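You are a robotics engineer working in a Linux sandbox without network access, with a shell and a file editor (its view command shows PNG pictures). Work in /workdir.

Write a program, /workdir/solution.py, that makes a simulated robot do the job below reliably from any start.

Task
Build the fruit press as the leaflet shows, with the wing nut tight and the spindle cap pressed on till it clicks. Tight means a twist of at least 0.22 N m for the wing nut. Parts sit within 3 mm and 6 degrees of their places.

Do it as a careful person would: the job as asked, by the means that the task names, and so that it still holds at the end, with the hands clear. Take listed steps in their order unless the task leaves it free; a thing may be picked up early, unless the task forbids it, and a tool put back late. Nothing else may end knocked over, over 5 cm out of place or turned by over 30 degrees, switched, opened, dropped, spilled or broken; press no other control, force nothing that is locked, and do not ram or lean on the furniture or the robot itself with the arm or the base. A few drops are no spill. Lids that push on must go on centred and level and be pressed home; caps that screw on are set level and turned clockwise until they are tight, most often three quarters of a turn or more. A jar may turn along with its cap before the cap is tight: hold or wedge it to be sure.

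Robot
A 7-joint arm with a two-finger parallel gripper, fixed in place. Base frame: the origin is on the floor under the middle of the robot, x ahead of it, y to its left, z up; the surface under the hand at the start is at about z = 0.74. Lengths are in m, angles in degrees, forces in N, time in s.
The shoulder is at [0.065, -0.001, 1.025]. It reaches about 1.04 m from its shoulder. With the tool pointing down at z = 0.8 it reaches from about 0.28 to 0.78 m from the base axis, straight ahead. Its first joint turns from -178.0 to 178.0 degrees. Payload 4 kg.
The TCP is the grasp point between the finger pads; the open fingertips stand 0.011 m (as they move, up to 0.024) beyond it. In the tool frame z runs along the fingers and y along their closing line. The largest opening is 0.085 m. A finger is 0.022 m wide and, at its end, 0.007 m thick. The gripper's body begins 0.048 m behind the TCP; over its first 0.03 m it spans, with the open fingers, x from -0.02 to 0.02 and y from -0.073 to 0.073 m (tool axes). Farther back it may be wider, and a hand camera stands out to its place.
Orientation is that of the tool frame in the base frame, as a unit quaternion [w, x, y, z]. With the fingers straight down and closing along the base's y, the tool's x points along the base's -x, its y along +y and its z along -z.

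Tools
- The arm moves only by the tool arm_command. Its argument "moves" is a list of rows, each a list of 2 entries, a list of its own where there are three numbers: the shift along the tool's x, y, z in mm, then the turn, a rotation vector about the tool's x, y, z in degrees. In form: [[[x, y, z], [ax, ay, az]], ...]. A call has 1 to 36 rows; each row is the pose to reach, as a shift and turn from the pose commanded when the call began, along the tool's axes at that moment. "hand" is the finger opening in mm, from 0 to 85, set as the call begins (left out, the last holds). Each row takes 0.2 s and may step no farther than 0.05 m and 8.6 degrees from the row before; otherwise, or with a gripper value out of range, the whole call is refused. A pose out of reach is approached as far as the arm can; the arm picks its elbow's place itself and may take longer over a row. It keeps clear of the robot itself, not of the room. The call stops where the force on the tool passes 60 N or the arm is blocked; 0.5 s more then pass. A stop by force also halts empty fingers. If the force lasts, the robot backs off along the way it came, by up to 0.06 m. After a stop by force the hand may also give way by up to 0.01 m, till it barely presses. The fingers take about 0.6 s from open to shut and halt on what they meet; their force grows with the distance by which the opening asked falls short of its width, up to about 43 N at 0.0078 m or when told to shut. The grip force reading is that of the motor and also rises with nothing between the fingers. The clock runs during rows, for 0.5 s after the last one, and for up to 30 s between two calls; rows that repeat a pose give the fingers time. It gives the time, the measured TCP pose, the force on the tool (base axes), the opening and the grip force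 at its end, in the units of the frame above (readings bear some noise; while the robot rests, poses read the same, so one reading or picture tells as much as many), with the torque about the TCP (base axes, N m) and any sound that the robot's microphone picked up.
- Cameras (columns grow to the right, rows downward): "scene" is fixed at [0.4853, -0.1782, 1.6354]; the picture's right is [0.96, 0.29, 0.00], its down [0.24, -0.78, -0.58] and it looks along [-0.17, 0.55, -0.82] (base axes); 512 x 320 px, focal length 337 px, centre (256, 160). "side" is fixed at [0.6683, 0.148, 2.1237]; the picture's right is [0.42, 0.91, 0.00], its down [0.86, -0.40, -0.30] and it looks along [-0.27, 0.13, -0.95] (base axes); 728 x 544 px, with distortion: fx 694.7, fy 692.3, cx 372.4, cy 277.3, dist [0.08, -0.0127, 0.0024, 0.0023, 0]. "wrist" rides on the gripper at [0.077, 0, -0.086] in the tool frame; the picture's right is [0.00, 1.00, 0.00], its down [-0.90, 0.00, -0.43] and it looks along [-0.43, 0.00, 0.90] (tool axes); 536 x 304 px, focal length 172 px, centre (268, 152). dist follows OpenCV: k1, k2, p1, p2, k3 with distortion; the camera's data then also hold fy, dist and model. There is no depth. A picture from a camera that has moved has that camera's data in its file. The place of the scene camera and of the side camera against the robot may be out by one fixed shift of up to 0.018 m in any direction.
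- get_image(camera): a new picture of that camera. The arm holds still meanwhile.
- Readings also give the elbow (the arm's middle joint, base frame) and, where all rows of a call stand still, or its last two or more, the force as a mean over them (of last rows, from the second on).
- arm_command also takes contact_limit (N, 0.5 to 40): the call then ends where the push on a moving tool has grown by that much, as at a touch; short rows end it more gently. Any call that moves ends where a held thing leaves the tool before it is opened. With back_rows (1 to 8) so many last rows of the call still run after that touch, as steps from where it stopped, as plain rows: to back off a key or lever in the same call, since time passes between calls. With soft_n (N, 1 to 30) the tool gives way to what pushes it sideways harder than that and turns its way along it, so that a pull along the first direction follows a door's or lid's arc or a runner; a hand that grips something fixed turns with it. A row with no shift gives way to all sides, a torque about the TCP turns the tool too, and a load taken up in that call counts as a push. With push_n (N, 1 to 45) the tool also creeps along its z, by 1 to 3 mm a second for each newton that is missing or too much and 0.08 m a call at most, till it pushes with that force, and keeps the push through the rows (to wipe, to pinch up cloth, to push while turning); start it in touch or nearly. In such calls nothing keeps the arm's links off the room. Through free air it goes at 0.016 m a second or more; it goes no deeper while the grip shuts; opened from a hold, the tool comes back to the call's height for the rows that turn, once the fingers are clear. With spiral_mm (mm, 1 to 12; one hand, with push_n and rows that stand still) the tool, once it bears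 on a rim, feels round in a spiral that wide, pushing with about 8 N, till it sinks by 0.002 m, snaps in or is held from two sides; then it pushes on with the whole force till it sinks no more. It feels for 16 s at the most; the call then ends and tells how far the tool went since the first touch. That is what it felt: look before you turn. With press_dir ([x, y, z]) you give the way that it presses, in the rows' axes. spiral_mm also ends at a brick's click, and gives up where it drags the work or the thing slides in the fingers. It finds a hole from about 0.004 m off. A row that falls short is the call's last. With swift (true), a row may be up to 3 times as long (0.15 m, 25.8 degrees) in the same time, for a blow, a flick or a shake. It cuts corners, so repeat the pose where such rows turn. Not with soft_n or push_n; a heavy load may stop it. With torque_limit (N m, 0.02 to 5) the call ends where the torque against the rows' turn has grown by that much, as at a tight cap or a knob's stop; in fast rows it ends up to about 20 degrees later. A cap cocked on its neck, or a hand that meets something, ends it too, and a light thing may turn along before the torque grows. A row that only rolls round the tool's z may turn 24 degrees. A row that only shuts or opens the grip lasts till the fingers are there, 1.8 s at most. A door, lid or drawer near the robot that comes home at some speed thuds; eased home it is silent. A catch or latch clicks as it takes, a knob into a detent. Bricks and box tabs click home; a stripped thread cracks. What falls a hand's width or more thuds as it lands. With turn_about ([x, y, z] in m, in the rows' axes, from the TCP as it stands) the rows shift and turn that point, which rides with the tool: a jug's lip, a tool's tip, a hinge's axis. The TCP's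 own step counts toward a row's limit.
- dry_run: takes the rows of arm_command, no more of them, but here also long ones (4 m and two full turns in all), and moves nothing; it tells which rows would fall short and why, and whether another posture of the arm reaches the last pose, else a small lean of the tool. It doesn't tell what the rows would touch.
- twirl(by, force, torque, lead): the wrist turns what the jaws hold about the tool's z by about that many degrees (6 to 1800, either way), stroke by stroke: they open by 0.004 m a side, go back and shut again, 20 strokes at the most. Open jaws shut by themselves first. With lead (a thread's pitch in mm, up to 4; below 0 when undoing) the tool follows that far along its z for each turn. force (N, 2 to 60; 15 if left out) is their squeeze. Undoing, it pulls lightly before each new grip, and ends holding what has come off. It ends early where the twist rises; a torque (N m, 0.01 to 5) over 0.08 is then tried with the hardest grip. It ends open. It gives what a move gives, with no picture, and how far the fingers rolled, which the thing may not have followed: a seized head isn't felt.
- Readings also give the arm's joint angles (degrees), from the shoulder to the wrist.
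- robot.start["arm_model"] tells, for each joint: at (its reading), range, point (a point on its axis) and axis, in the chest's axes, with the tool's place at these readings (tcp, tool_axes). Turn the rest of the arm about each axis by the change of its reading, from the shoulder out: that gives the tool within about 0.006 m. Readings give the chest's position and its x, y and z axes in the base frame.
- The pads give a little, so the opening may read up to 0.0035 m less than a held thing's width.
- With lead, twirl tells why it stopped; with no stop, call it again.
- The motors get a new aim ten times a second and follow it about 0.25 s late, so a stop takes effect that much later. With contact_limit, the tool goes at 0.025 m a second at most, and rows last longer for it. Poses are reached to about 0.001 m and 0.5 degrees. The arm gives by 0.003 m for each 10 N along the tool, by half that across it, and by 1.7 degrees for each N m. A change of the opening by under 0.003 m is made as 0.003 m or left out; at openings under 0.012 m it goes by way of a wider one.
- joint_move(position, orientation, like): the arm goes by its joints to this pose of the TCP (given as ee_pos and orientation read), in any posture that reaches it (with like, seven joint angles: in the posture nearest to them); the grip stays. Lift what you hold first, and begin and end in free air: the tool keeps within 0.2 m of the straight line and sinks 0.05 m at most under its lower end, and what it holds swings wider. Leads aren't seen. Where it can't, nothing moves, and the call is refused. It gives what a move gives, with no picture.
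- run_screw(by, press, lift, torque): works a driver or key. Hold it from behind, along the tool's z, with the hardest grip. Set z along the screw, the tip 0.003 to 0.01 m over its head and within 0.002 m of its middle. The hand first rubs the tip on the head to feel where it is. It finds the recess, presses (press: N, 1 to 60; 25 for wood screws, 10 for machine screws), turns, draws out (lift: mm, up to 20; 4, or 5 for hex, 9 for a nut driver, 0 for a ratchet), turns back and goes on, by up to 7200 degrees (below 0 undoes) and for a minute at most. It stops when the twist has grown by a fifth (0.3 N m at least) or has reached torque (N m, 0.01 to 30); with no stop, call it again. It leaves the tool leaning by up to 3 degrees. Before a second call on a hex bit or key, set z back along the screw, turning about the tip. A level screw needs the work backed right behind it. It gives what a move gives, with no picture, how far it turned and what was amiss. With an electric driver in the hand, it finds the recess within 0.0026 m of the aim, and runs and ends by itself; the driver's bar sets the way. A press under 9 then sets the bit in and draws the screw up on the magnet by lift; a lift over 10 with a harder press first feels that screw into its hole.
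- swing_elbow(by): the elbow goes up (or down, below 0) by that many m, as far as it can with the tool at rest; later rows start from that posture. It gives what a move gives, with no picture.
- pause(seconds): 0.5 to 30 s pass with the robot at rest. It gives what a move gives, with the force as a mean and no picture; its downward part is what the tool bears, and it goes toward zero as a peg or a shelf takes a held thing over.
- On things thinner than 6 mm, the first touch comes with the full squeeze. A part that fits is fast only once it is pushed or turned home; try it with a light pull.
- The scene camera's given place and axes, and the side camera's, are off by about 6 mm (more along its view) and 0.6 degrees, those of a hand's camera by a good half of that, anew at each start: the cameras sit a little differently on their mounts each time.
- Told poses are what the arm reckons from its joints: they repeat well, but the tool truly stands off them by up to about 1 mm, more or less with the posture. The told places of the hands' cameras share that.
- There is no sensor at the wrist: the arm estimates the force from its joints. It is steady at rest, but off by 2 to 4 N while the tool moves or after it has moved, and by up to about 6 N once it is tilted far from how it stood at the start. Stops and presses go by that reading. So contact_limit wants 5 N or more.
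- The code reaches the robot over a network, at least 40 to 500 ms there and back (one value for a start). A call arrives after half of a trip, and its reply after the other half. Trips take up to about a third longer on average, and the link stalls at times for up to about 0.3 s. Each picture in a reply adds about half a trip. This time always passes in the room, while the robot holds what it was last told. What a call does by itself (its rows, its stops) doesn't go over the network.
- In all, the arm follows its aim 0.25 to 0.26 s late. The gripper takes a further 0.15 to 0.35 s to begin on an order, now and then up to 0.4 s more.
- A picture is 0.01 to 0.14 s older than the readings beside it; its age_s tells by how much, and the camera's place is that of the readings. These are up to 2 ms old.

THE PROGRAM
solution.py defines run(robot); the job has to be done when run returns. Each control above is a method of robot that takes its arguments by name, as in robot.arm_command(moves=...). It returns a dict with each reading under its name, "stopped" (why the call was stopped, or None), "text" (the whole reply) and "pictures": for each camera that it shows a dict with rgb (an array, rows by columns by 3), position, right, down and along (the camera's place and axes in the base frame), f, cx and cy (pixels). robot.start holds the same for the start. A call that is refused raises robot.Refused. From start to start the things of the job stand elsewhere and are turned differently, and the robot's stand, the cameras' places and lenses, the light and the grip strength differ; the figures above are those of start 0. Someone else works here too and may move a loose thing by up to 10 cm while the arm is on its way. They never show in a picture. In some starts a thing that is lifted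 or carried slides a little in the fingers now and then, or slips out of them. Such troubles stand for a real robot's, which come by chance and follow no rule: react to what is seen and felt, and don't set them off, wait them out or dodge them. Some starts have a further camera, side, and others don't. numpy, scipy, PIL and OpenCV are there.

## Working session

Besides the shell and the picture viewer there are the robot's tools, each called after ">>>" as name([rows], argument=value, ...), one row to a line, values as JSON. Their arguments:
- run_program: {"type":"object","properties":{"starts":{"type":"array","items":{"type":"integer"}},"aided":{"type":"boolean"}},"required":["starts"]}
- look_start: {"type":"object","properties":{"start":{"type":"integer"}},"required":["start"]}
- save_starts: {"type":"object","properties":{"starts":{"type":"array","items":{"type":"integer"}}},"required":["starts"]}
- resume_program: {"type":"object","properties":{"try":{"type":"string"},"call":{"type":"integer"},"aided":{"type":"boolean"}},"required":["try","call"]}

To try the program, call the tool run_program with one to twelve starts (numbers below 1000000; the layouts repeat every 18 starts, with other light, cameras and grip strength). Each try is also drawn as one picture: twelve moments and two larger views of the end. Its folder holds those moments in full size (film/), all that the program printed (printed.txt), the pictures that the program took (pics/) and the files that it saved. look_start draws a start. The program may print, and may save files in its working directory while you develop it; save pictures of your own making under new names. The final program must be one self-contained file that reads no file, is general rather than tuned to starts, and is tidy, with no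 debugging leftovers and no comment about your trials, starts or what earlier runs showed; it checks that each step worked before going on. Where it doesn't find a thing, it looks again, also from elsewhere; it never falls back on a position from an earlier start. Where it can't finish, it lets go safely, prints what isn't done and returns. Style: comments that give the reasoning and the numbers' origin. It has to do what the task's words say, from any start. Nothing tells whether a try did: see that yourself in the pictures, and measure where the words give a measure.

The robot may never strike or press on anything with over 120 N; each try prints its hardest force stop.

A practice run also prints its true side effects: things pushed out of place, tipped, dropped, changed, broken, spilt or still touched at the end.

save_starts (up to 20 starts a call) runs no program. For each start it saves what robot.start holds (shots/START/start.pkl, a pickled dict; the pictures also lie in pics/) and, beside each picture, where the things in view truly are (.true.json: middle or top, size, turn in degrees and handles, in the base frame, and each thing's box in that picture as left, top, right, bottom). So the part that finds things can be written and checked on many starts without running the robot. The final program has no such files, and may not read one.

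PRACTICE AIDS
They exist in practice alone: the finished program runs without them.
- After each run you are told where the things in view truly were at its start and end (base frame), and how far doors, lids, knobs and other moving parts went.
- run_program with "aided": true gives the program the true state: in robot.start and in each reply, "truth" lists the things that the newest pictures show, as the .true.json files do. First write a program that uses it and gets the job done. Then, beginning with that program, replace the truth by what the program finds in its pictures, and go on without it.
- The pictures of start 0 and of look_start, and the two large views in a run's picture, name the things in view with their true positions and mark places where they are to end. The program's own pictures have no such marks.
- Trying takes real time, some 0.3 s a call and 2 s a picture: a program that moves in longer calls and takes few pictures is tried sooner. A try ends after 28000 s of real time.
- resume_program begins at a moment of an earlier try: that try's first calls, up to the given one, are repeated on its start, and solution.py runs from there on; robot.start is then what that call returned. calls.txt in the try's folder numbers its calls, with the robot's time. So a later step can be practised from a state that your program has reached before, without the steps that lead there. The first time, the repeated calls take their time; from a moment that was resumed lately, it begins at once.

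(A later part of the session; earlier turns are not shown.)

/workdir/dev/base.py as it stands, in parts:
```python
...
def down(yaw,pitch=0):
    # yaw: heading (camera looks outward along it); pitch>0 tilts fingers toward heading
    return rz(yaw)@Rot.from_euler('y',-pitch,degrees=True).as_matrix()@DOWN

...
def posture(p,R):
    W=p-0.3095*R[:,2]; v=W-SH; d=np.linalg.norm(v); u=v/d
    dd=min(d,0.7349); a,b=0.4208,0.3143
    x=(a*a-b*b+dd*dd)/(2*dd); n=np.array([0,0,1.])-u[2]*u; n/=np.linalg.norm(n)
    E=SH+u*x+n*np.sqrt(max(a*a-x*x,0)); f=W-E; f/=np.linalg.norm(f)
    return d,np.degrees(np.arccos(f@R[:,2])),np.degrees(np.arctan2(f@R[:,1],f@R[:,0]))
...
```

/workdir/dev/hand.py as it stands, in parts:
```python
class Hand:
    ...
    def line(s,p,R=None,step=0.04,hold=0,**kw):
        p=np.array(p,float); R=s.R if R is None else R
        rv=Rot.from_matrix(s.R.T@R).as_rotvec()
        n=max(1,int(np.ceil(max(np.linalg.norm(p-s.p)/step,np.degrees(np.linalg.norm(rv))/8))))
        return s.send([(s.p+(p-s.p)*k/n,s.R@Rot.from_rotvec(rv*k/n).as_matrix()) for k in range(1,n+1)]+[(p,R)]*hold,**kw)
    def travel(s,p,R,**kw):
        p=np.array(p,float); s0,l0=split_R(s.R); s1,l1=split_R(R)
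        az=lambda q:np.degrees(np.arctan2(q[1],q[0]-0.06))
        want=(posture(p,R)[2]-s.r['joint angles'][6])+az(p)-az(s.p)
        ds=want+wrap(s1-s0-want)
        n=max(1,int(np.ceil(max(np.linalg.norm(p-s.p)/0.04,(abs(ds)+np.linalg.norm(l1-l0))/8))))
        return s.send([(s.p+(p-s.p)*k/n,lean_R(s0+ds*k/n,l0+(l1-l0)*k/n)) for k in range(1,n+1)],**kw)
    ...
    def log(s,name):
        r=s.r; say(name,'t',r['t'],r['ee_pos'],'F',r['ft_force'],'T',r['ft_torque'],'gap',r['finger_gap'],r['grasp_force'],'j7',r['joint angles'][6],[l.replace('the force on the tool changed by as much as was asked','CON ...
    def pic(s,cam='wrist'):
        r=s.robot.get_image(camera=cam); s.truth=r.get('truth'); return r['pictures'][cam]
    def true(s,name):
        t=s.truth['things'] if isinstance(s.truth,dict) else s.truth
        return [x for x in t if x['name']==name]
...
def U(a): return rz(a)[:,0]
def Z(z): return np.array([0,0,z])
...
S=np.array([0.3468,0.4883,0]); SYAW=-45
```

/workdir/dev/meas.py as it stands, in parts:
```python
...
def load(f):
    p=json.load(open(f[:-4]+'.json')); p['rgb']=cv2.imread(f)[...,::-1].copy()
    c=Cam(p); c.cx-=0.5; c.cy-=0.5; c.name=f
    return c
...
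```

View /workdir/v/a.png

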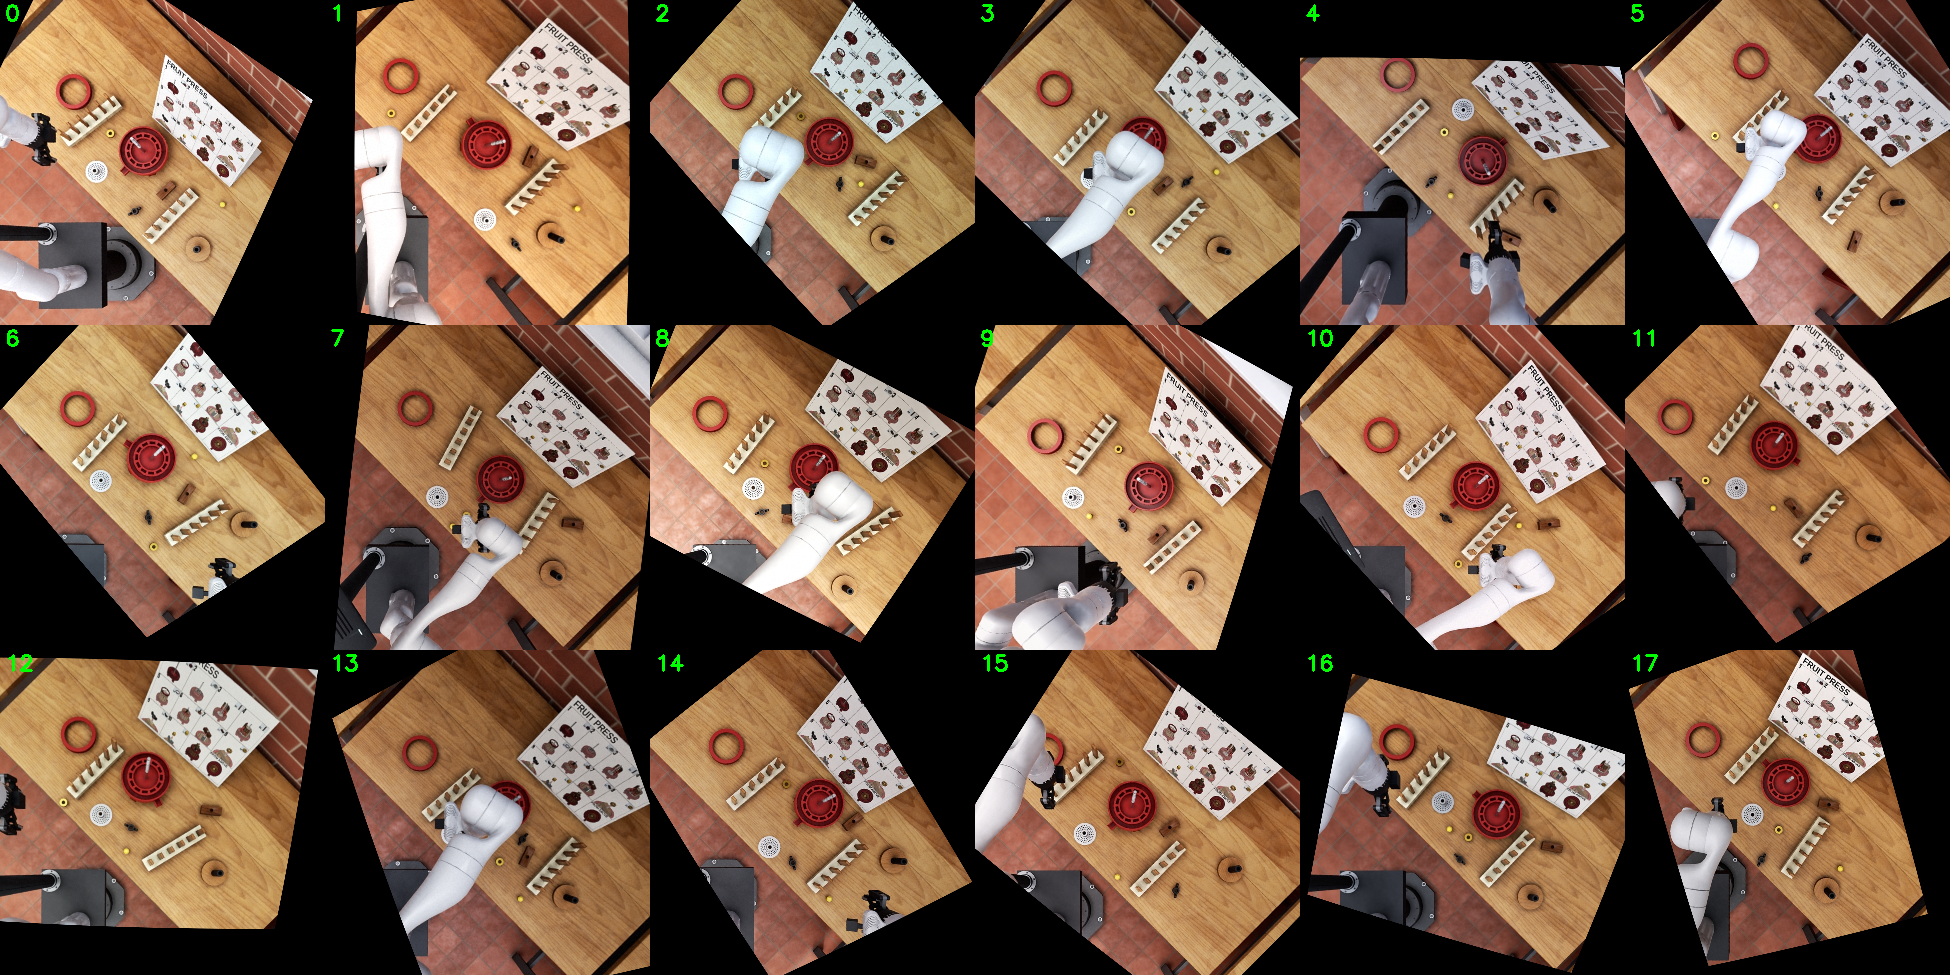

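```bash
cd /workdir; cat > dev/e13.py <<'EOF'
def fitlean(p,psi,pitch=0):
    out=np.array([p[0]-0.06,p[1]]); out/=np.linalg.norm(out)
    for l in range(0,30,2):
        R=Rot.from_rotvec([out[1]*l,-out[0]*l,0],degrees=True).as_matrix()@down(psi,pitch)
        if posture(p,R)[0]<0.725: return R
def run(robot):
    h=Hand(robot); T=[]
    az0=np.degrees(np.arctan2(h.p[1],h.p[0])); azs=[5,27,49,71,93]
    if az0>49: azs=azs[::-1]
    for a in azs:
        R=down(a-90,-8); cam=0.60*U(a)+Z(1.11); p=cam-R@[0.077,0,-0.086]
        h.travel(p,R); h.pic(); T+=h.true('press stand'); h.log('survey')
    t=T[0]; S=np.array(t['centre'])+0.013*U(t['yaw']+90); S[2]=0; az=np.degrees(np.arctan2(S[1],S[0]-0.06))
    for j7,r,z in ((135,0,0.99),(45,0,0.99),(-45,0,0.99),(-135,0,0.99),(-90,0.075,0.92),(0,0.075,0.92),(90,0.075,0.92)):
        psi=j7-180+az; p=S-r*U(psi)+Z(z); R=fitlean(p,psi)
        if r: h.travel(S-r*U(psi)+Z(0.99),fitlean(S-r*U(psi)+Z(0.99),psi)); h.line(p,R)
        else: h.travel(p,R)
        h.pic(); h.log('stand')
        if r: h.line(S-r*U(psi)+Z(0.99),fitlean(S-r*U(psi)+Z(0.99),psi))
EOF
cat dev/base.py dev/hand.py dev/e13.py > solution.py
```

```text
(no output)
```

>>> run_program(starts=[1,2,4,5,7,11], aided=true)

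```text
start 1: the program ran to its end; ended at 45 s after 30 calls; force stops 0; side effects: none; picture: runs/015_start1/film.png
truly, at the start (base frame, m): press stand middle [0.37, 0.515, 0.847], turned -147.0 degrees; drain disc middle [0.387, 0.211, 0.752], turned 68.0 degrees; pressing plate middle [0.64, 0.152, 0.782], turned -100.0 degrees; basket hoop middle [0.051, 0.776, 0.748], turned 52.0 degrees; pressing block middle [0.562, 0.46, 0.75], turned 67.0 degrees; thrust collar middle [0.014, 0.631, 0.745], turned 130.0 degrees; oak stave middle [0.238, 0.71, 0.793], turned -44.0 degrees; oak stave middle [0.617, 0.389, 0.793], turned -45.0 degrees; oak stave middle [0.146, 0.615, 0.793], turned -44.0 degrees; oak stave middle [0.524, 0.296, 0.793], turned -45.0 degrees; oak stave middle [0.648, 0.421, 0.793], turned -45.0 degrees; oak stave middle [0.177, 0.647, 0.793], turned -44.0 degrees; oak stave middle [0.555, 0.327, 0.793], turned -45.0 degrees; oak stave middle [0.085, 0.552, 0.793], turned -44.0 degrees; oak stave middle [0.207, 0.678, 0.793], turned -44.0 degrees; oak stave middle [0.586, 0.358, 0.793], turned -45.0 degrees
truly, at the end (base frame, m): press stand middle [0.37, 0.515, 0.847], turned -147.0 degrees; drain disc middle [0.387, 0.211, 0.752], turned 68.0 degrees; pressing plate middle [0.64, 0.152, 0.782], turned -100.0 degrees; basket hoop middle [0.051, 0.776, 0.748], turned 52.0 degrees; pressing block middle [0.562, 0.46, 0.75], turned 67.0 degrees; thrust collar middle [0.014, 0.631, 0.745], turned 130.0 degrees; oak stave middle [0.238, 0.71, 0.793], turned -44.0 degrees; oak stave middle [0.617, 0.389, 0.793], turned -45.0 degrees; oak stave middle [0.146, 0.615, 0.793], turned -44.0 degrees; oak stave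 middle [0.524, 0.296, 0.793], turned -45.0 degrees; oak stave middle [0.648, 0.421, 0.793], turned -45.0 degrees; oak stave middle [0.177, 0.647, 0.793], turned -44.0 degrees; oak stave middle [0.555, 0.327, 0.793], turned -45.0 degrees; oak stave middle [0.085, 0.552, 0.793], turned -44.0 degrees; oak stave middle [0.207, 0.678, 0.793], turned -44.0 degrees; oak stave middle [0.586, 0.358, 0.793], turned -45.0 degrees

start 2: the program ran to its end; ended at 42 s after 30 calls; force stops 0; side effects: none; picture: runs/015_start2/film.png
truly, at the start (base frame, m): press stand middle [0.435, 0.518, 0.847], turned -46.0 degrees; drain disc middle [0.259, 0.429, 0.752], turned 148.0 degrees; pressing plate middle [0.67, 0.153, 0.782], turned -28.0 degrees; basket hoop middle [0.08, 0.732, 0.748], turned 110.0 degrees; pressing block middle [0.598, 0.456, 0.75], turned -15.0 degrees; thrust collar middle [0.339, 0.637, 0.745], turned 16.0 degrees; oak stave middle [0.307, 0.718, 0.793], turned -45.0 degrees; oak stave middle [0.687, 0.358, 0.793], turned -46.0 degrees; oak stave middle [0.214, 0.624, 0.793], turned -45.0 degrees; oak stave middle [0.592, 0.266, 0.793], turned -46.0 degrees; oak stave middle [0.719, 0.388, 0.793], turned -46.0 degrees; oak stave middle [0.245, 0.656, 0.793], turned -45.0 degrees; oak stave middle [0.624, 0.296, 0.793], turned -46.0 degrees; oak stave middle [0.152, 0.562, 0.793], turned -45.0 degrees; oak stave middle [0.276, 0.687, 0.793], turned -45.0 degrees; oak stave middle [0.655, 0.327, 0.793], turned -46.0 degrees
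truly, at the end (base frame, m): press stand middle [0.435, 0.518, 0.847], turned -46.0 degrees; drain disc middle [0.259, 0.429, 0.752], turned 148.0 degrees; pressing plate middle [0.67, 0.153, 0.782], turned -28.0 degrees; basket hoop middle [0.08, 0.732, 0.748], turned 110.0 degrees; pressing block middle [0.598, 0.456, 0.75], turned -15.0 degrees; thrust collar middle [0.339, 0.637, 0.745], turned 16.0 degrees; oak stave middle [0.307, 0.718, 0.793], turned -45.0 degrees; oak stave middle [0.687, 0.358, 0.793], turned -46.0 degrees; oak stave middle [0.214, 0.624, 0.793], turned -45.0 degrees; oak stave middle [0.592, 0.266, 0.793], turned -46.0 degrees; oak stave middle [0.719, 0.388, 0.793], turned -46.0 degrees; oak stave middle [0.245, 0.656, 0.793], turned -45.0 degrees; oak stave middle [0.624, 0.296, 0.793], turned -46.0 degrees; oak stave middle [0.152, 0.562, 0.793], turned -45.0 degrees; oak stave middle [0.276, 0.687, 0.793], turned -45.0 degrees; oak stave middle [0.655, 0.327, 0.793], turned -46.0 degrees

start 4: the program ran to its end; ended at 47 s after 30 calls; force stops 0; side effects: none; picture: runs/015_start4/film.png
truly, at the start (base frame, m): press stand middle [0.476, 0.464, 0.847], turned 131.0 degrees; drain disc middle [0.394, 0.648, 0.752], turned -62.0 degrees; pressing plate middle [0.721, 0.285, 0.782], turned -121.0 degrees; basket hoop middle [0.135, 0.785, 0.748], turned -34.0 degrees; pressing block middle [0.58, 0.14, 0.75], turned -24.0 degrees; thrust collar middle [0.319, 0.559, 0.745], turned 9.0 degrees; oak stave middle [0.23, 0.658, 0.793], turned -46.0 degrees; oak stave middle [0.571, 0.314, 0.793], turned -43.0 degrees; oak stave middle [0.135, 0.566, 0.793], turned -46.0 degrees; oak stave middle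 [0.482, 0.217, 0.793], turned -43.0 degrees; oak stave middle [0.601, 0.346, 0.793], turned -43.0 degrees; oak stave middle [0.167, 0.597, 0.793], turned -46.0 degrees; oak stave middle [0.512, 0.249, 0.793], turned -43.0 degrees; oak stave middle [0.072, 0.504, 0.793], turned -46.0 degrees; oak stave middle [0.198, 0.627, 0.793], turned -46.0 degrees; oak stave middle [0.541, 0.282, 0.793], turned -43.0 degrees
truly, at the end (base frame, m): press stand middle [0.476, 0.464, 0.847], turned 131.0 degrees; drain disc middle [0.394, 0.648, 0.752], turned -62.0 degrees; pressing plate middle [0.721, 0.285, 0.782], turned -121.0 degrees; basket hoop middle [0.135, 0.785, 0.748], turned -34.0 degrees; pressing block middle [0.58, 0.14, 0.75], turned -24.0 degrees; thrust collar middle [0.319, 0.559, 0.745], turned 9.0 degrees; oak stave middle [0.23, 0.658, 0.793], turned -46.0 degrees; oak stave middle [0.571, 0.314, 0.793], turned -43.0 degrees; oak stave middle [0.135, 0.566, 0.793], turned -46.0 degrees; oak stave middle [0.482, 0.217, 0.793], turned -43.0 degrees; oak stave middle [0.601, 0.346, 0.793], turned -43.0 degrees; oak stave middle [0.167, 0.597, 0.793], turned -46.0 degrees; oak stave middle [0.512, 0.249, 0.793], turned -43.0 degrees; oak stave middle [0.072, 0.504, 0.793], turned -46.0 degrees; oak stave middle [0.198, 0.627, 0.793], turned -46.0 degrees; oak stave middle [0.541, 0.282, 0.793], turned -43.0 degrees

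start 5: the program ran to its end; ended at 43 s after 30 calls; force stops 0; side effects: none; picture: runs/015_start5/film.png
truly, at the start (base frame, m): press stand middle [0.488, 0.532, 0.847], turned -129.0 degrees; drain disc middle [0.343, 0.409, 0.752], turned -19.0 degrees; pressing plate middle [0.807, 0.279, 0.782], turned -156.0 degrees; basket hoop middle [0.247, 0.84, 0.748], turned -118.0 degrees; pressing block middle [0.658, 0.126, 0.75], turned -110.0 degrees; thrust collar middle [0.105, 0.545, 0.745], turned -8.0 degrees; oak stave middle [0.363, 0.689, 0.793], turned -45.0 degrees; oak stave middle [0.672, 0.36, 0.793], turned -40.0 degrees; oak stave middle [0.269, 0.596, 0.793], turned -45.0 degrees; oak stave middle [0.587, 0.259, 0.793], turned -40.0 degrees; oak stave middle [0.701, 0.394, 0.793], turned -40.0 degrees; oak stave middle [0.3, 0.627, 0.793], turned -45.0 degrees; oak stave middle [0.616, 0.293, 0.793], turned -40.0 degrees; oak stave middle [0.206, 0.534, 0.793], turned -45.0 degrees; oak stave middle [0.331, 0.658, 0.793], turned -45.0 degrees; oak stave middle [0.644, 0.326, 0.793], turned -40.0 degrees
truly, at the end (base frame, m): press stand middle [0.488, 0.532, 0.847], turned -129.0 degrees; drain disc middle [0.343, 0.409, 0.752], turned -19.0 degrees; pressing plate middle [0.807, 0.279, 0.782], turned -156.0 degrees; basket hoop middle [0.247, 0.84, 0.748], turned -118.0 degrees; pressing block middle [0.658, 0.126, 0.75], turned -110.0 degrees; thrust collar middle [0.105, 0.545, 0.745], turned -8.0 degrees; oak stave middle [0.363, 0.689, 0.793], turned -45.0 degrees; oak stave middle [0.672, 0.36, 0.793], turned -40.0 degrees; oak stave middle [0.269, 0.596, 0.793], turned -45.0 degrees; oak stave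 middle [0.587, 0.259, 0.793], turned -40.0 degrees; oak stave middle [0.701, 0.394, 0.793], turned -40.0 degrees; oak stave middle [0.3, 0.627, 0.793], turned -45.0 degrees; oak stave middle [0.616, 0.293, 0.793], turned -40.0 degrees; oak stave middle [0.206, 0.534, 0.793], turned -45.0 degrees; oak stave middle [0.331, 0.658, 0.793], turned -45.0 degrees; oak stave middle [0.644, 0.326, 0.793], turned -40.0 degrees

start 7: the program ran to its end; ended at 43 s after 30 calls; force stops 0; side effects: none; picture: runs/015_start7/film.png
truly, at the start (base frame, m): press stand middle [0.428, 0.474, 0.847], turned -44.0 degrees; drain disc middle [0.194, 0.414, 0.752], turned -41.0 degrees; pressing plate middle [0.652, 0.115, 0.782], turned 3.0 degrees; basket hoop middle [0.104, 0.764, 0.748], turned -158.0 degrees; pressing block middle [0.731, 0.309, 0.75], turned 172.0 degrees; thrust collar middle [0.31, 0.341, 0.745], turned 88.0 degrees; oak stave middle [0.335, 0.745, 0.793], turned -28.0 degrees; oak stave middle [0.613, 0.367, 0.793], turned -34.0 degrees; oak stave middle [0.273, 0.628, 0.793], turned -28.0 degrees; oak stave middle [0.539, 0.258, 0.793], turned -34.0 degrees; oak stave middle [0.638, 0.404, 0.793], turned -34.0 degrees; oak stave middle [0.294, 0.667, 0.793], turned -28.0 degrees; oak stave middle [0.564, 0.294, 0.793], turned -34.0 degrees; oak stave middle [0.232, 0.551, 0.793], turned -28.0 degrees; oak stave middle [0.315, 0.706, 0.793], turned -28.0 degrees; oak stave middle [0.588, 0.331, 0.793], turned -34.0 degrees
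truly, at the end (base frame, m): press stand middle [0.428, 0.474, 0.847], turned -44.0 degrees; drain disc middle [0.194, 0.414, 0.752], turned -41.0 degrees; pressing plate middle [0.652, 0.115, 0.782], turned 3.0 degrees; basket hoop middle [0.104, 0.764, 0.748], turned -158.0 degrees; pressing block middle [0.731, 0.309, 0.75], turned 172.0 degrees; thrust collar middle [0.31, 0.341, 0.745], turned 88.0 degrees; oak stave middle [0.335, 0.745, 0.793], turned -28.0 degrees; oak stave middle [0.613, 0.367, 0.793], turned -34.0 degrees; oak stave middle [0.273, 0.628, 0.793], turned -28.0 degrees; oak stave middle [0.539, 0.258, 0.793], turned -34.0 degrees; oak stave middle [0.638, 0.404, 0.793], turned -34.0 degrees; oak stave middle [0.294, 0.667, 0.793], turned -28.0 degrees; oak stave middle [0.564, 0.294, 0.793], turned -34.0 degrees; oak stave middle [0.232, 0.551, 0.793], turned -28.0 degrees; oak stave middle [0.315, 0.706, 0.793], turned -28.0 degrees; oak stave middle [0.588, 0.331, 0.793], turned -34.0 degrees

start 11: the program ran to its end; ended at 38 s after 30 calls; force stops 0; side effects: none; picture: runs/015_start11/film.png
truly, at the start (base frame, m): press stand middle [0.358, 0.601, 0.847], turned 55.0 degrees; drain disc middle [0.202, 0.447, 0.752], turned -38.0 degrees; pressing plate middle [0.73, 0.249, 0.782], turned -144.0 degrees; basket hoop middle [-0.041, 0.731, 0.748], turned -126.0 degrees; pressing block middle [0.431, 0.367, 0.75], turned -50.0 degrees; thrust collar middle [0.08, 0.477, 0.745], turned -149.0 degrees; oak stave middle [0.257, 0.784, 0.793], turned -38.0 degrees; oak stave middle [0.575, 0.372, 0.793], turned -42.0 degrees; oak stave middle [0.176, 0.68, 0.793], turned -38.0 degrees; oak stave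 middle [0.486, 0.275, 0.793], turned -42.0 degrees; oak stave middle [0.604, 0.405, 0.793], turned -42.0 degrees; oak stave middle [0.203, 0.715, 0.793], turned -38.0 degrees; oak stave middle [0.516, 0.307, 0.793], turned -42.0 degrees; oak stave middle [0.121, 0.611, 0.793], turned -38.0 degrees; oak stave middle [0.23, 0.749, 0.793], turned -38.0 degrees; oak stave middle [0.545, 0.34, 0.793], turned -42.0 degrees
truly, at the end (base frame, m): press stand middle [0.358, 0.601, 0.847], turned 55.0 degrees; drain disc middle [0.202, 0.447, 0.752], turned -38.0 degrees; pressing plate middle [0.73, 0.249, 0.782], turned -144.0 degrees; basket hoop middle [-0.041, 0.731, 0.748], turned -126.0 degrees; pressing block middle [0.431, 0.367, 0.75], turned -50.0 degrees; thrust collar middle [0.08, 0.477, 0.745], turned -149.0 degrees; oak stave middle [0.257, 0.784, 0.793], turned -38.0 degrees; oak stave middle [0.575, 0.372, 0.793], turned -42.0 degrees; oak stave middle [0.176, 0.68, 0.793], turned -38.0 degrees; oak stave middle [0.486, 0.275, 0.793], turned -42.0 degrees; oak stave middle [0.604, 0.405, 0.793], turned -42.0 degrees; oak stave middle [0.203, 0.715, 0.793], turned -38.0 degrees; oak stave middle [0.516, 0.307, 0.793], turned -42.0 degrees; oak stave middle [0.121, 0.611, 0.793], turned -38.0 degrees; oak stave middle [0.23, 0.749, 0.793], turned -38.0 degrees; oak stave middle [0.545, 0.34, 0.793], turned -42.0 degrees
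```

```bash
cd /workdir; ls -d runs/015*; ls -l --time-style=full-iso runs/015*/film.png runs/015*/log.txt; cut -c1-250 runs/015_start5/log.txt
```

```text
runs/015_start1
runs/015_start11
runs/015_start2
runs/015_start4
runs/015_start5
runs/015_start7
-rw-r--r-- 1 agent agent 1875924 1970-01-01 00:00:00.000000000 +0000 runs/015_start1/film.png
-rw-r--r-- 1 agent agent    1283 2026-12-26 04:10:16.423225908 +0000 runs/015_start1/log.txt
-rw-r--r-- 1 agent agent 1740281 1970-01-01 00:00:00.000000000 +0000 runs/015_start11/film.png
-rw-r--r-- 1 agent agent    1325 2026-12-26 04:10:43.179227037 +0000 runs/015_start11/log.txt
-rw-r--r-- 1 agent agent 1764485 1970-01-01 00:00:00.000000000 +0000 runs/015_start2/film.png
-rw-r--r-- 1 agent agent    1272 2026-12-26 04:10:17.635225959 +0000 runs/015_start2/log.txt
-rw-r--r-- 1 agent agent 1787053 1970-01-01 00:00:00.000000000 +0000 runs/015_start4/film.png
-rw-r--r-- 1 agent agent    1280 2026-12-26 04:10:46.491227176 +0000 runs/015_start4/log.txt
-rw-r--r-- 1 agent agent 1768829 1970-01-01 00:00:00.000000000 +0000 runs/015_start5/film.png
-rw-r--r-- 1 agent agent    1265 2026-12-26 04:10:17.995225974 +0000 runs/015_start5/log.txt
-rw-r--r-- 1 agent agent 1713746 1970-01-01 00:00:00.000000000 +0000 runs/015_start7/film.png
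-rw-r--r-- 1 agent agent    1257 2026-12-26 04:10:17.679225961 +0000 runs/015_start7/log.txt
survey t 2.2 [0.0331, 0.6025, 1.0143] F [0.4, -1.4, 1.0] T [0.35, -0.08, -0.04] gap 0.0853 0.1 j7 91.9 []
survey t 4.5 [0.2561, 0.546, 1.0144] F [-1.2, -1.2, 0.4] T [0.19, -0.31, 0.01] gap 0.0853 0.0 j7 95.2 []
survey t 6.8 [0.4423, 0.4104, 1.0149] F [-0.6, -0.3, 1.0] T [0.06, -0.13, -0.02] gap 0.0853 0.1 j7 99.1 []
survey t 9.0 [0.5637, 0.2146, 1.0143] F [-0.9, 0.2, 0.5] T [0.09, -0.18, 0.1] gap 0.0853 0.0 j7 103.7 []
survey t 11.3 [0.6028, -0.012, 1.0153] F [0.4, -0.1, 1.5] T [0.08, 0.08, -0.04] gap 0.0853 0.0 j7 108.5 []
stand t 15.2 [0.4981, 0.5233, 0.9889] F [1.3, -1.7, 2.0] T [0.22, 0.16, 0.02] gap 0.0853 0.0 j7 134.6 []
stand t 18.7 [0.4983, 0.5242, 0.9895] F [0.5, -1.7, 2.7] T [0.34, 0.05, 0.0] gap 0.0853 0.0 j7 47.2 []
stand t 22.1 [0.4977, 0.524, 0.9894] F [0.1, -0.5, 0.5] T [0.16, 0.05, 0.08] gap 0.0853 0.0 j7 -40.1 []
stand t 25.6 [0.4985, 0.5239, 0.9895] F [-0.3, -1.0, 0.7] T [0.3, -0.07, -0.04] gap 0.0853 0.0 j7 -127.7 []
stand t 29.1 [0.5558, 0.476, 0.9203] F [-0.7, -1.5, 2.2] T [0.17, -0.2, -0.04] gap 0.0853 0.0 j7 -78.2 []
stand t 35.3 [0.5465, 0.5818, 0.9205] F [-0.8, -1.4, 1.2] T [0.3, -0.1, 0.04] gap 0.0853 0.1 j7 3.4 []
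stand t 41.3 [0.4411, 0.5717, 0.9208] F [-0.4, -1.1, 1.8] T [0.14, -0.07, 0.01] gap 0.0853 0.1 j7 85.5 []
```

```bash
cd /workdir; python3 -c "
import cv2,numpy as np,glob
rows=[]
for k in (1,2,4,5,7,11):
    fs=sorted(glob.glob('runs/015_start%d/pics/*_wrist.png'%k))[1:]
    rows.append(np.hstack([cv2.imread(fs[i]) for i in (1,2,3)]))
cv2.imwrite('v/a.png',np.vstack(rows))
"
```

```text
(no output)
```

View /workdir/v/a.png

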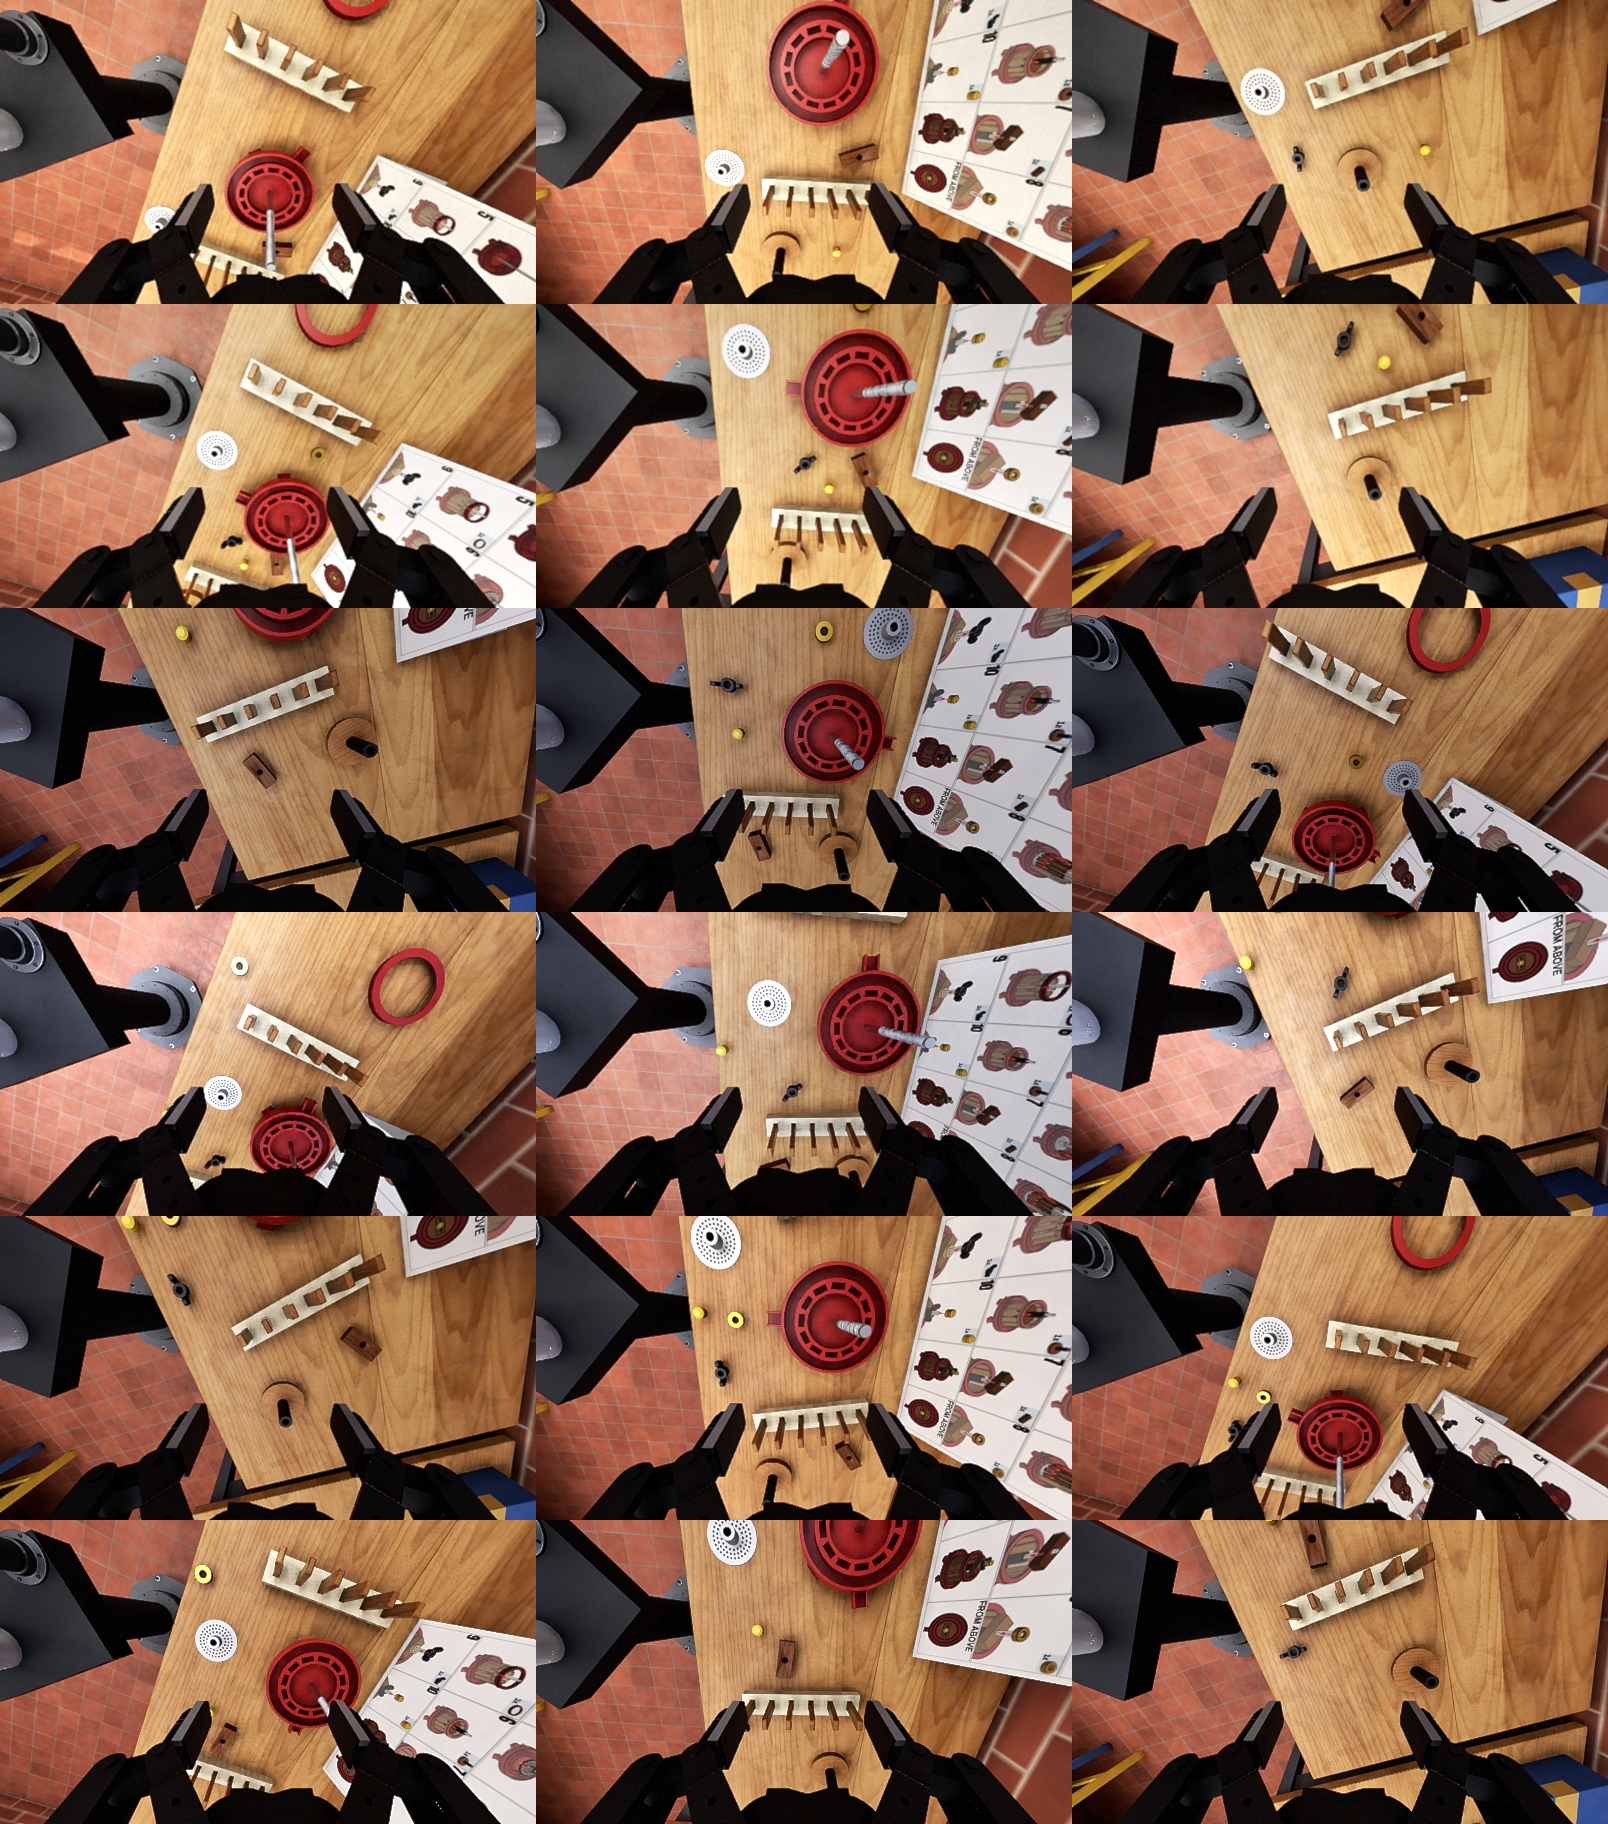

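```bash
cd /workdir; cat > dev/v2.py <<'EOF'
from meas import *
import matplotlib
EOF
python3 -c "import matplotlib; print(matplotlib.__version__)"; ls runs/015_start1 runs/015_start1/pics | head -20; cat > dev/v2.py <<'EOF'
from meas import *
def feats(rgb):
    L=np.log(cv2.GaussianBlur(rgb.astype(np.float32),(0,0),0.6)+8)
    F=np.stack([L[...,0]-L[...,1],L[...,1]-L[...,2],L[...,1]],-1)
    m=(F[...,0]>0.12)&(F[...,0]<0.45)&(F[...,1]>0.33)&(F[...,1]<0.9)&(F[...,2]>4.2)
    ref=np.median(F[m],0)
    return F-ref,ref
ims=[]
for k in (1,2,4,5,7,11):
    fs=sorted(glob.glob('/workdir/runs/015_start%d/pics/*_wrist.png'%k))[1:]
    for f in fs[:5]:
        c=load(f); F,ref=feats(c.rgb); print(k,np.round(ref,2),end=' ')
    print()
    c=load(fs[2]); F,ref=feats(c.rgb)
    ims.append(np.hstack([np.clip(128+F[...,i]*s,0,255).astype(np.uint8) for i,s in enumerate((400,200,120))]))
cv2.imwrite('/workdir/v/a.png',np.vstack(ims[1:5]))
EOF
cd dev; python3 v2.py
```

```text
runs/015_start1:
calls.txt
film
film.png
log.txt
pics
printed.txt
solution.py

runs/015_start1/pics:
000_scene.json
000_scene.png
000_side.json
000_side.png
000_wrist.json
000_wrist.png
002_wrist.json
002_wrist.png
004_wrist.json
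004_wrist.png
1 [0.27 0.5  5.1 ] 1 [0.28 0.5  5.11] 1 [0.23 0.44 5.25] 1 [0.25 0.48 5.12] 1 [0.24 0.46 5.18] 
2 [0.23 0.46 5.2 ] 2 [0.24 0.47 5.1 ] 2 [0.23 0.45 5.13] 2 [0.25 0.47 5.1 ] 2 [0.21 0.43 5.14] 
4 [0.3  0.4  4.85] 4 [0.32 0.42 4.74] 4 [0.3  0.4  4.78] 4 [0.32 0.43 4.79] 4 [0.31 0.42 4.82] 
5 [0.28 0.38 5.04] 5 [0.3  0.39 4.98] 5 [0.31 0.38 4.84] 5 [0.31 0.39 4.94] 5 [0.27 0.37 5.13] 
7 [0.32 0.44 4.85] 7 [0.32 0.44 4.91] 7 [0.31 0.42 5.02] 7 [0.33 0.46 4.92] 7 [0.34 0.47 4.95] 
11 [0.32 0.47 5.05] 11 [0.32 0.45 4.97] 11 [0.3  0.42 4.98] 11 [0.32 0.46 4.97] 11 [0.31 0.45 5.04] Traceback (most recent call last):
  File "<string>", line 1, in <module>
    import matplotlib; print(matplotlib.__version__)
    ^^^^^^^^^^^^^^^^^
ModuleNotFoundError: No module named 'matplotlib'
```

View /workdir/v/a.png

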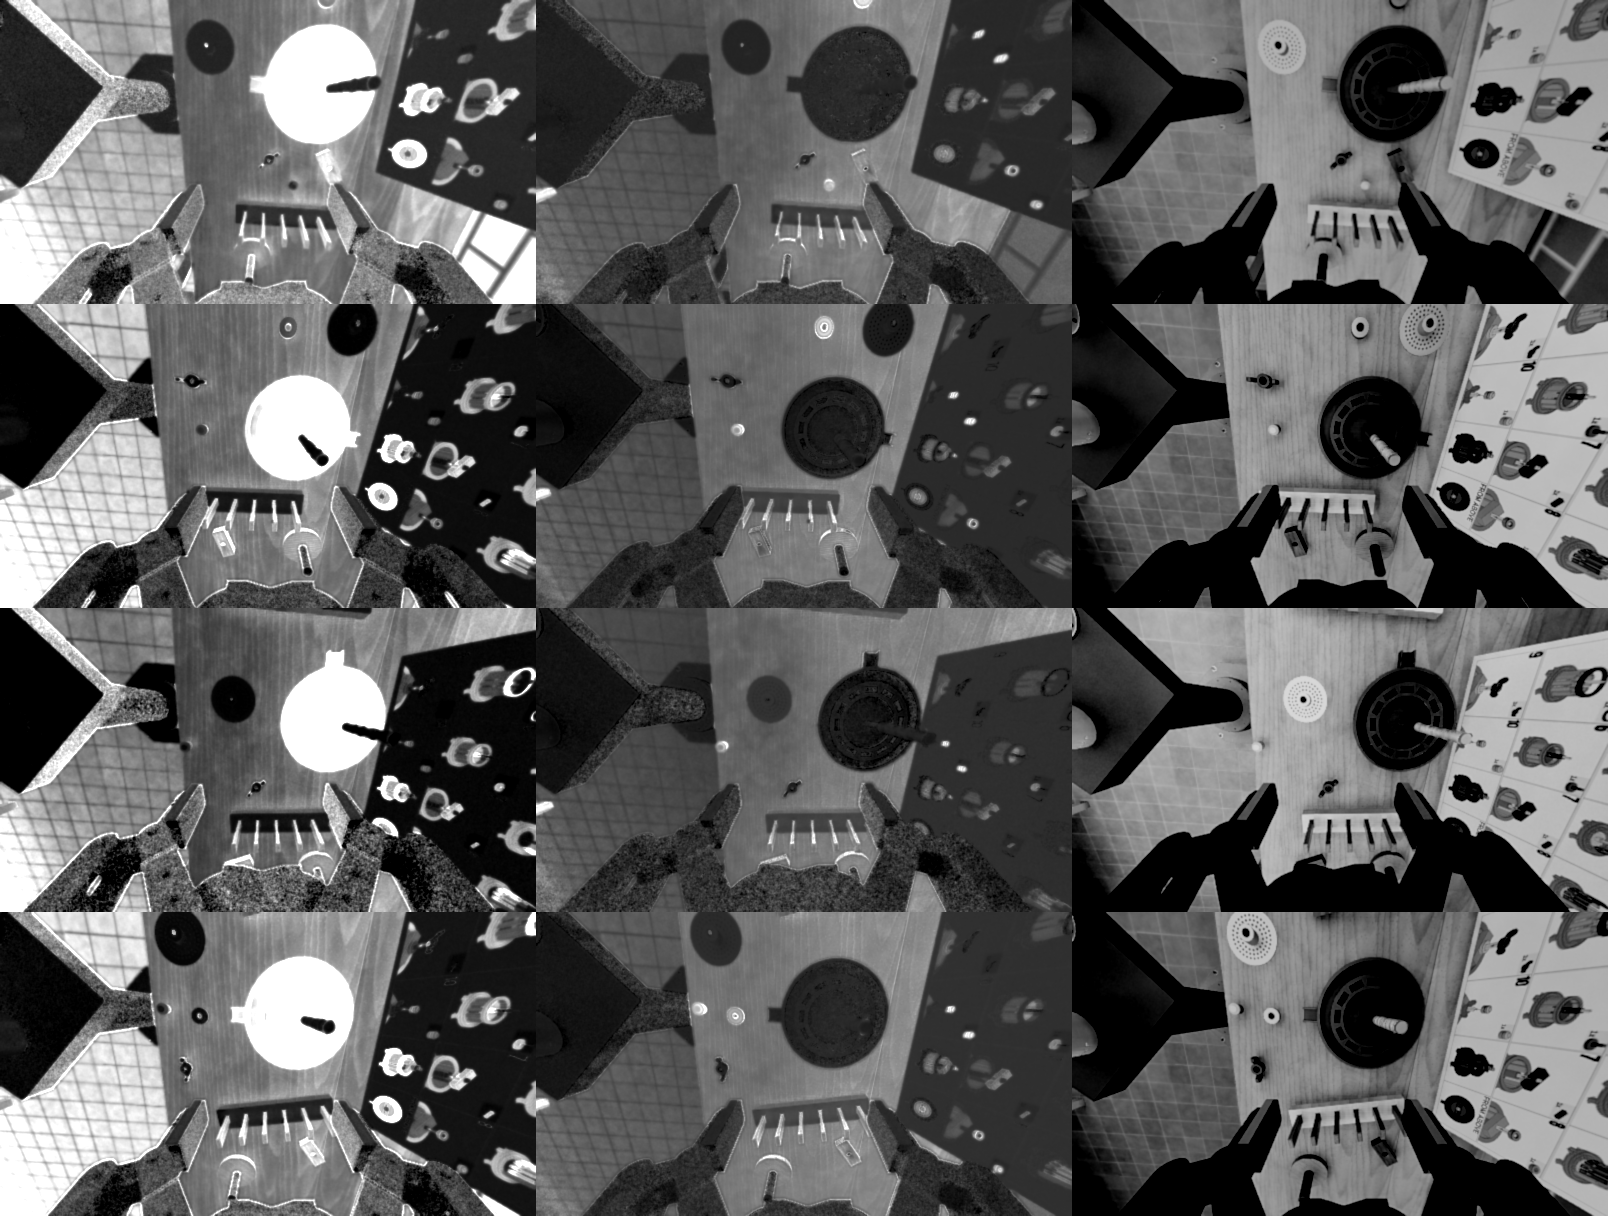

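```bash
cd /workdir; python3 -c "
import cv2,numpy as np,glob
fs=sorted(glob.glob('runs/005_start0/pics/*_wrist.png'))[1:]+sorted(glob.glob('runs/002_start0/pics/*_wrist.png'))[1:]
ims=[]
for f in fs:
    i=cv2.imread(f)[40:260,148:388].copy(); cv2.putText(i,f[5:8]+' '+f[-13:-10],(2,14),0,0.5,(0,255,0),1); ims.append(i)
while len(ims)%8: ims.append(0*ims[0])
cv2.imwrite('v/a.png',np.vstack([np.hstack(ims[i:i+8]) for i in range(0,len(ims),8)]))
"; cat dev/m2.py
```

```text
from meas import *
x=np.load('cal0.npy')
def side_view(c,O,hw,z0,z1,res=0.0001):
    # rectify to the vertical plane through O that faces the camera
    d=c.pos[:2]-O[:2]; d/=np.linalg.norm(d); t=np.array([-d[1],d[0],0])
    u=np.arange(-hw,hw,res); v=np.arange(z1,z0,-res)
    P=np.r_[O[:2],0]+u[None,:,None]*t+v[:,None,None]*np.array([0,0,1.])
    m=c.project(P).astype(np.float32)
    im=cv2.remap(c.rgb[...,::-1].copy(),m[...,0],m[...,1],cv2.INTER_CUBIC)
    for z in np.arange(np.ceil(z0*100)/100,z1,0.01):
        y=int((z1-z)/res); cv2.line(im,(0,y),(15,y),(0,255,0)); cv2.putText(im,f'{z:.2f}',(16,y+4),0,0.4,(0,255,0))
    for a in np.arange(-0.01,0.011,0.005):
        X=int((a+hw)/res); cv2.line(im,(X,0),(X,15),(0,255,0))
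    return im
if __name__=='__main__':
    ims=[side_view(shifted(load(f'/workdir/runs/003_start0/pics/{k}_wrist.png'),x),x[6:8],0.025,0.77,0.965,0.0002) for k in('039','041','043','002','049')]
    cv2.imwrite('/workdir/v/a.png',np.hstack(ims))
```

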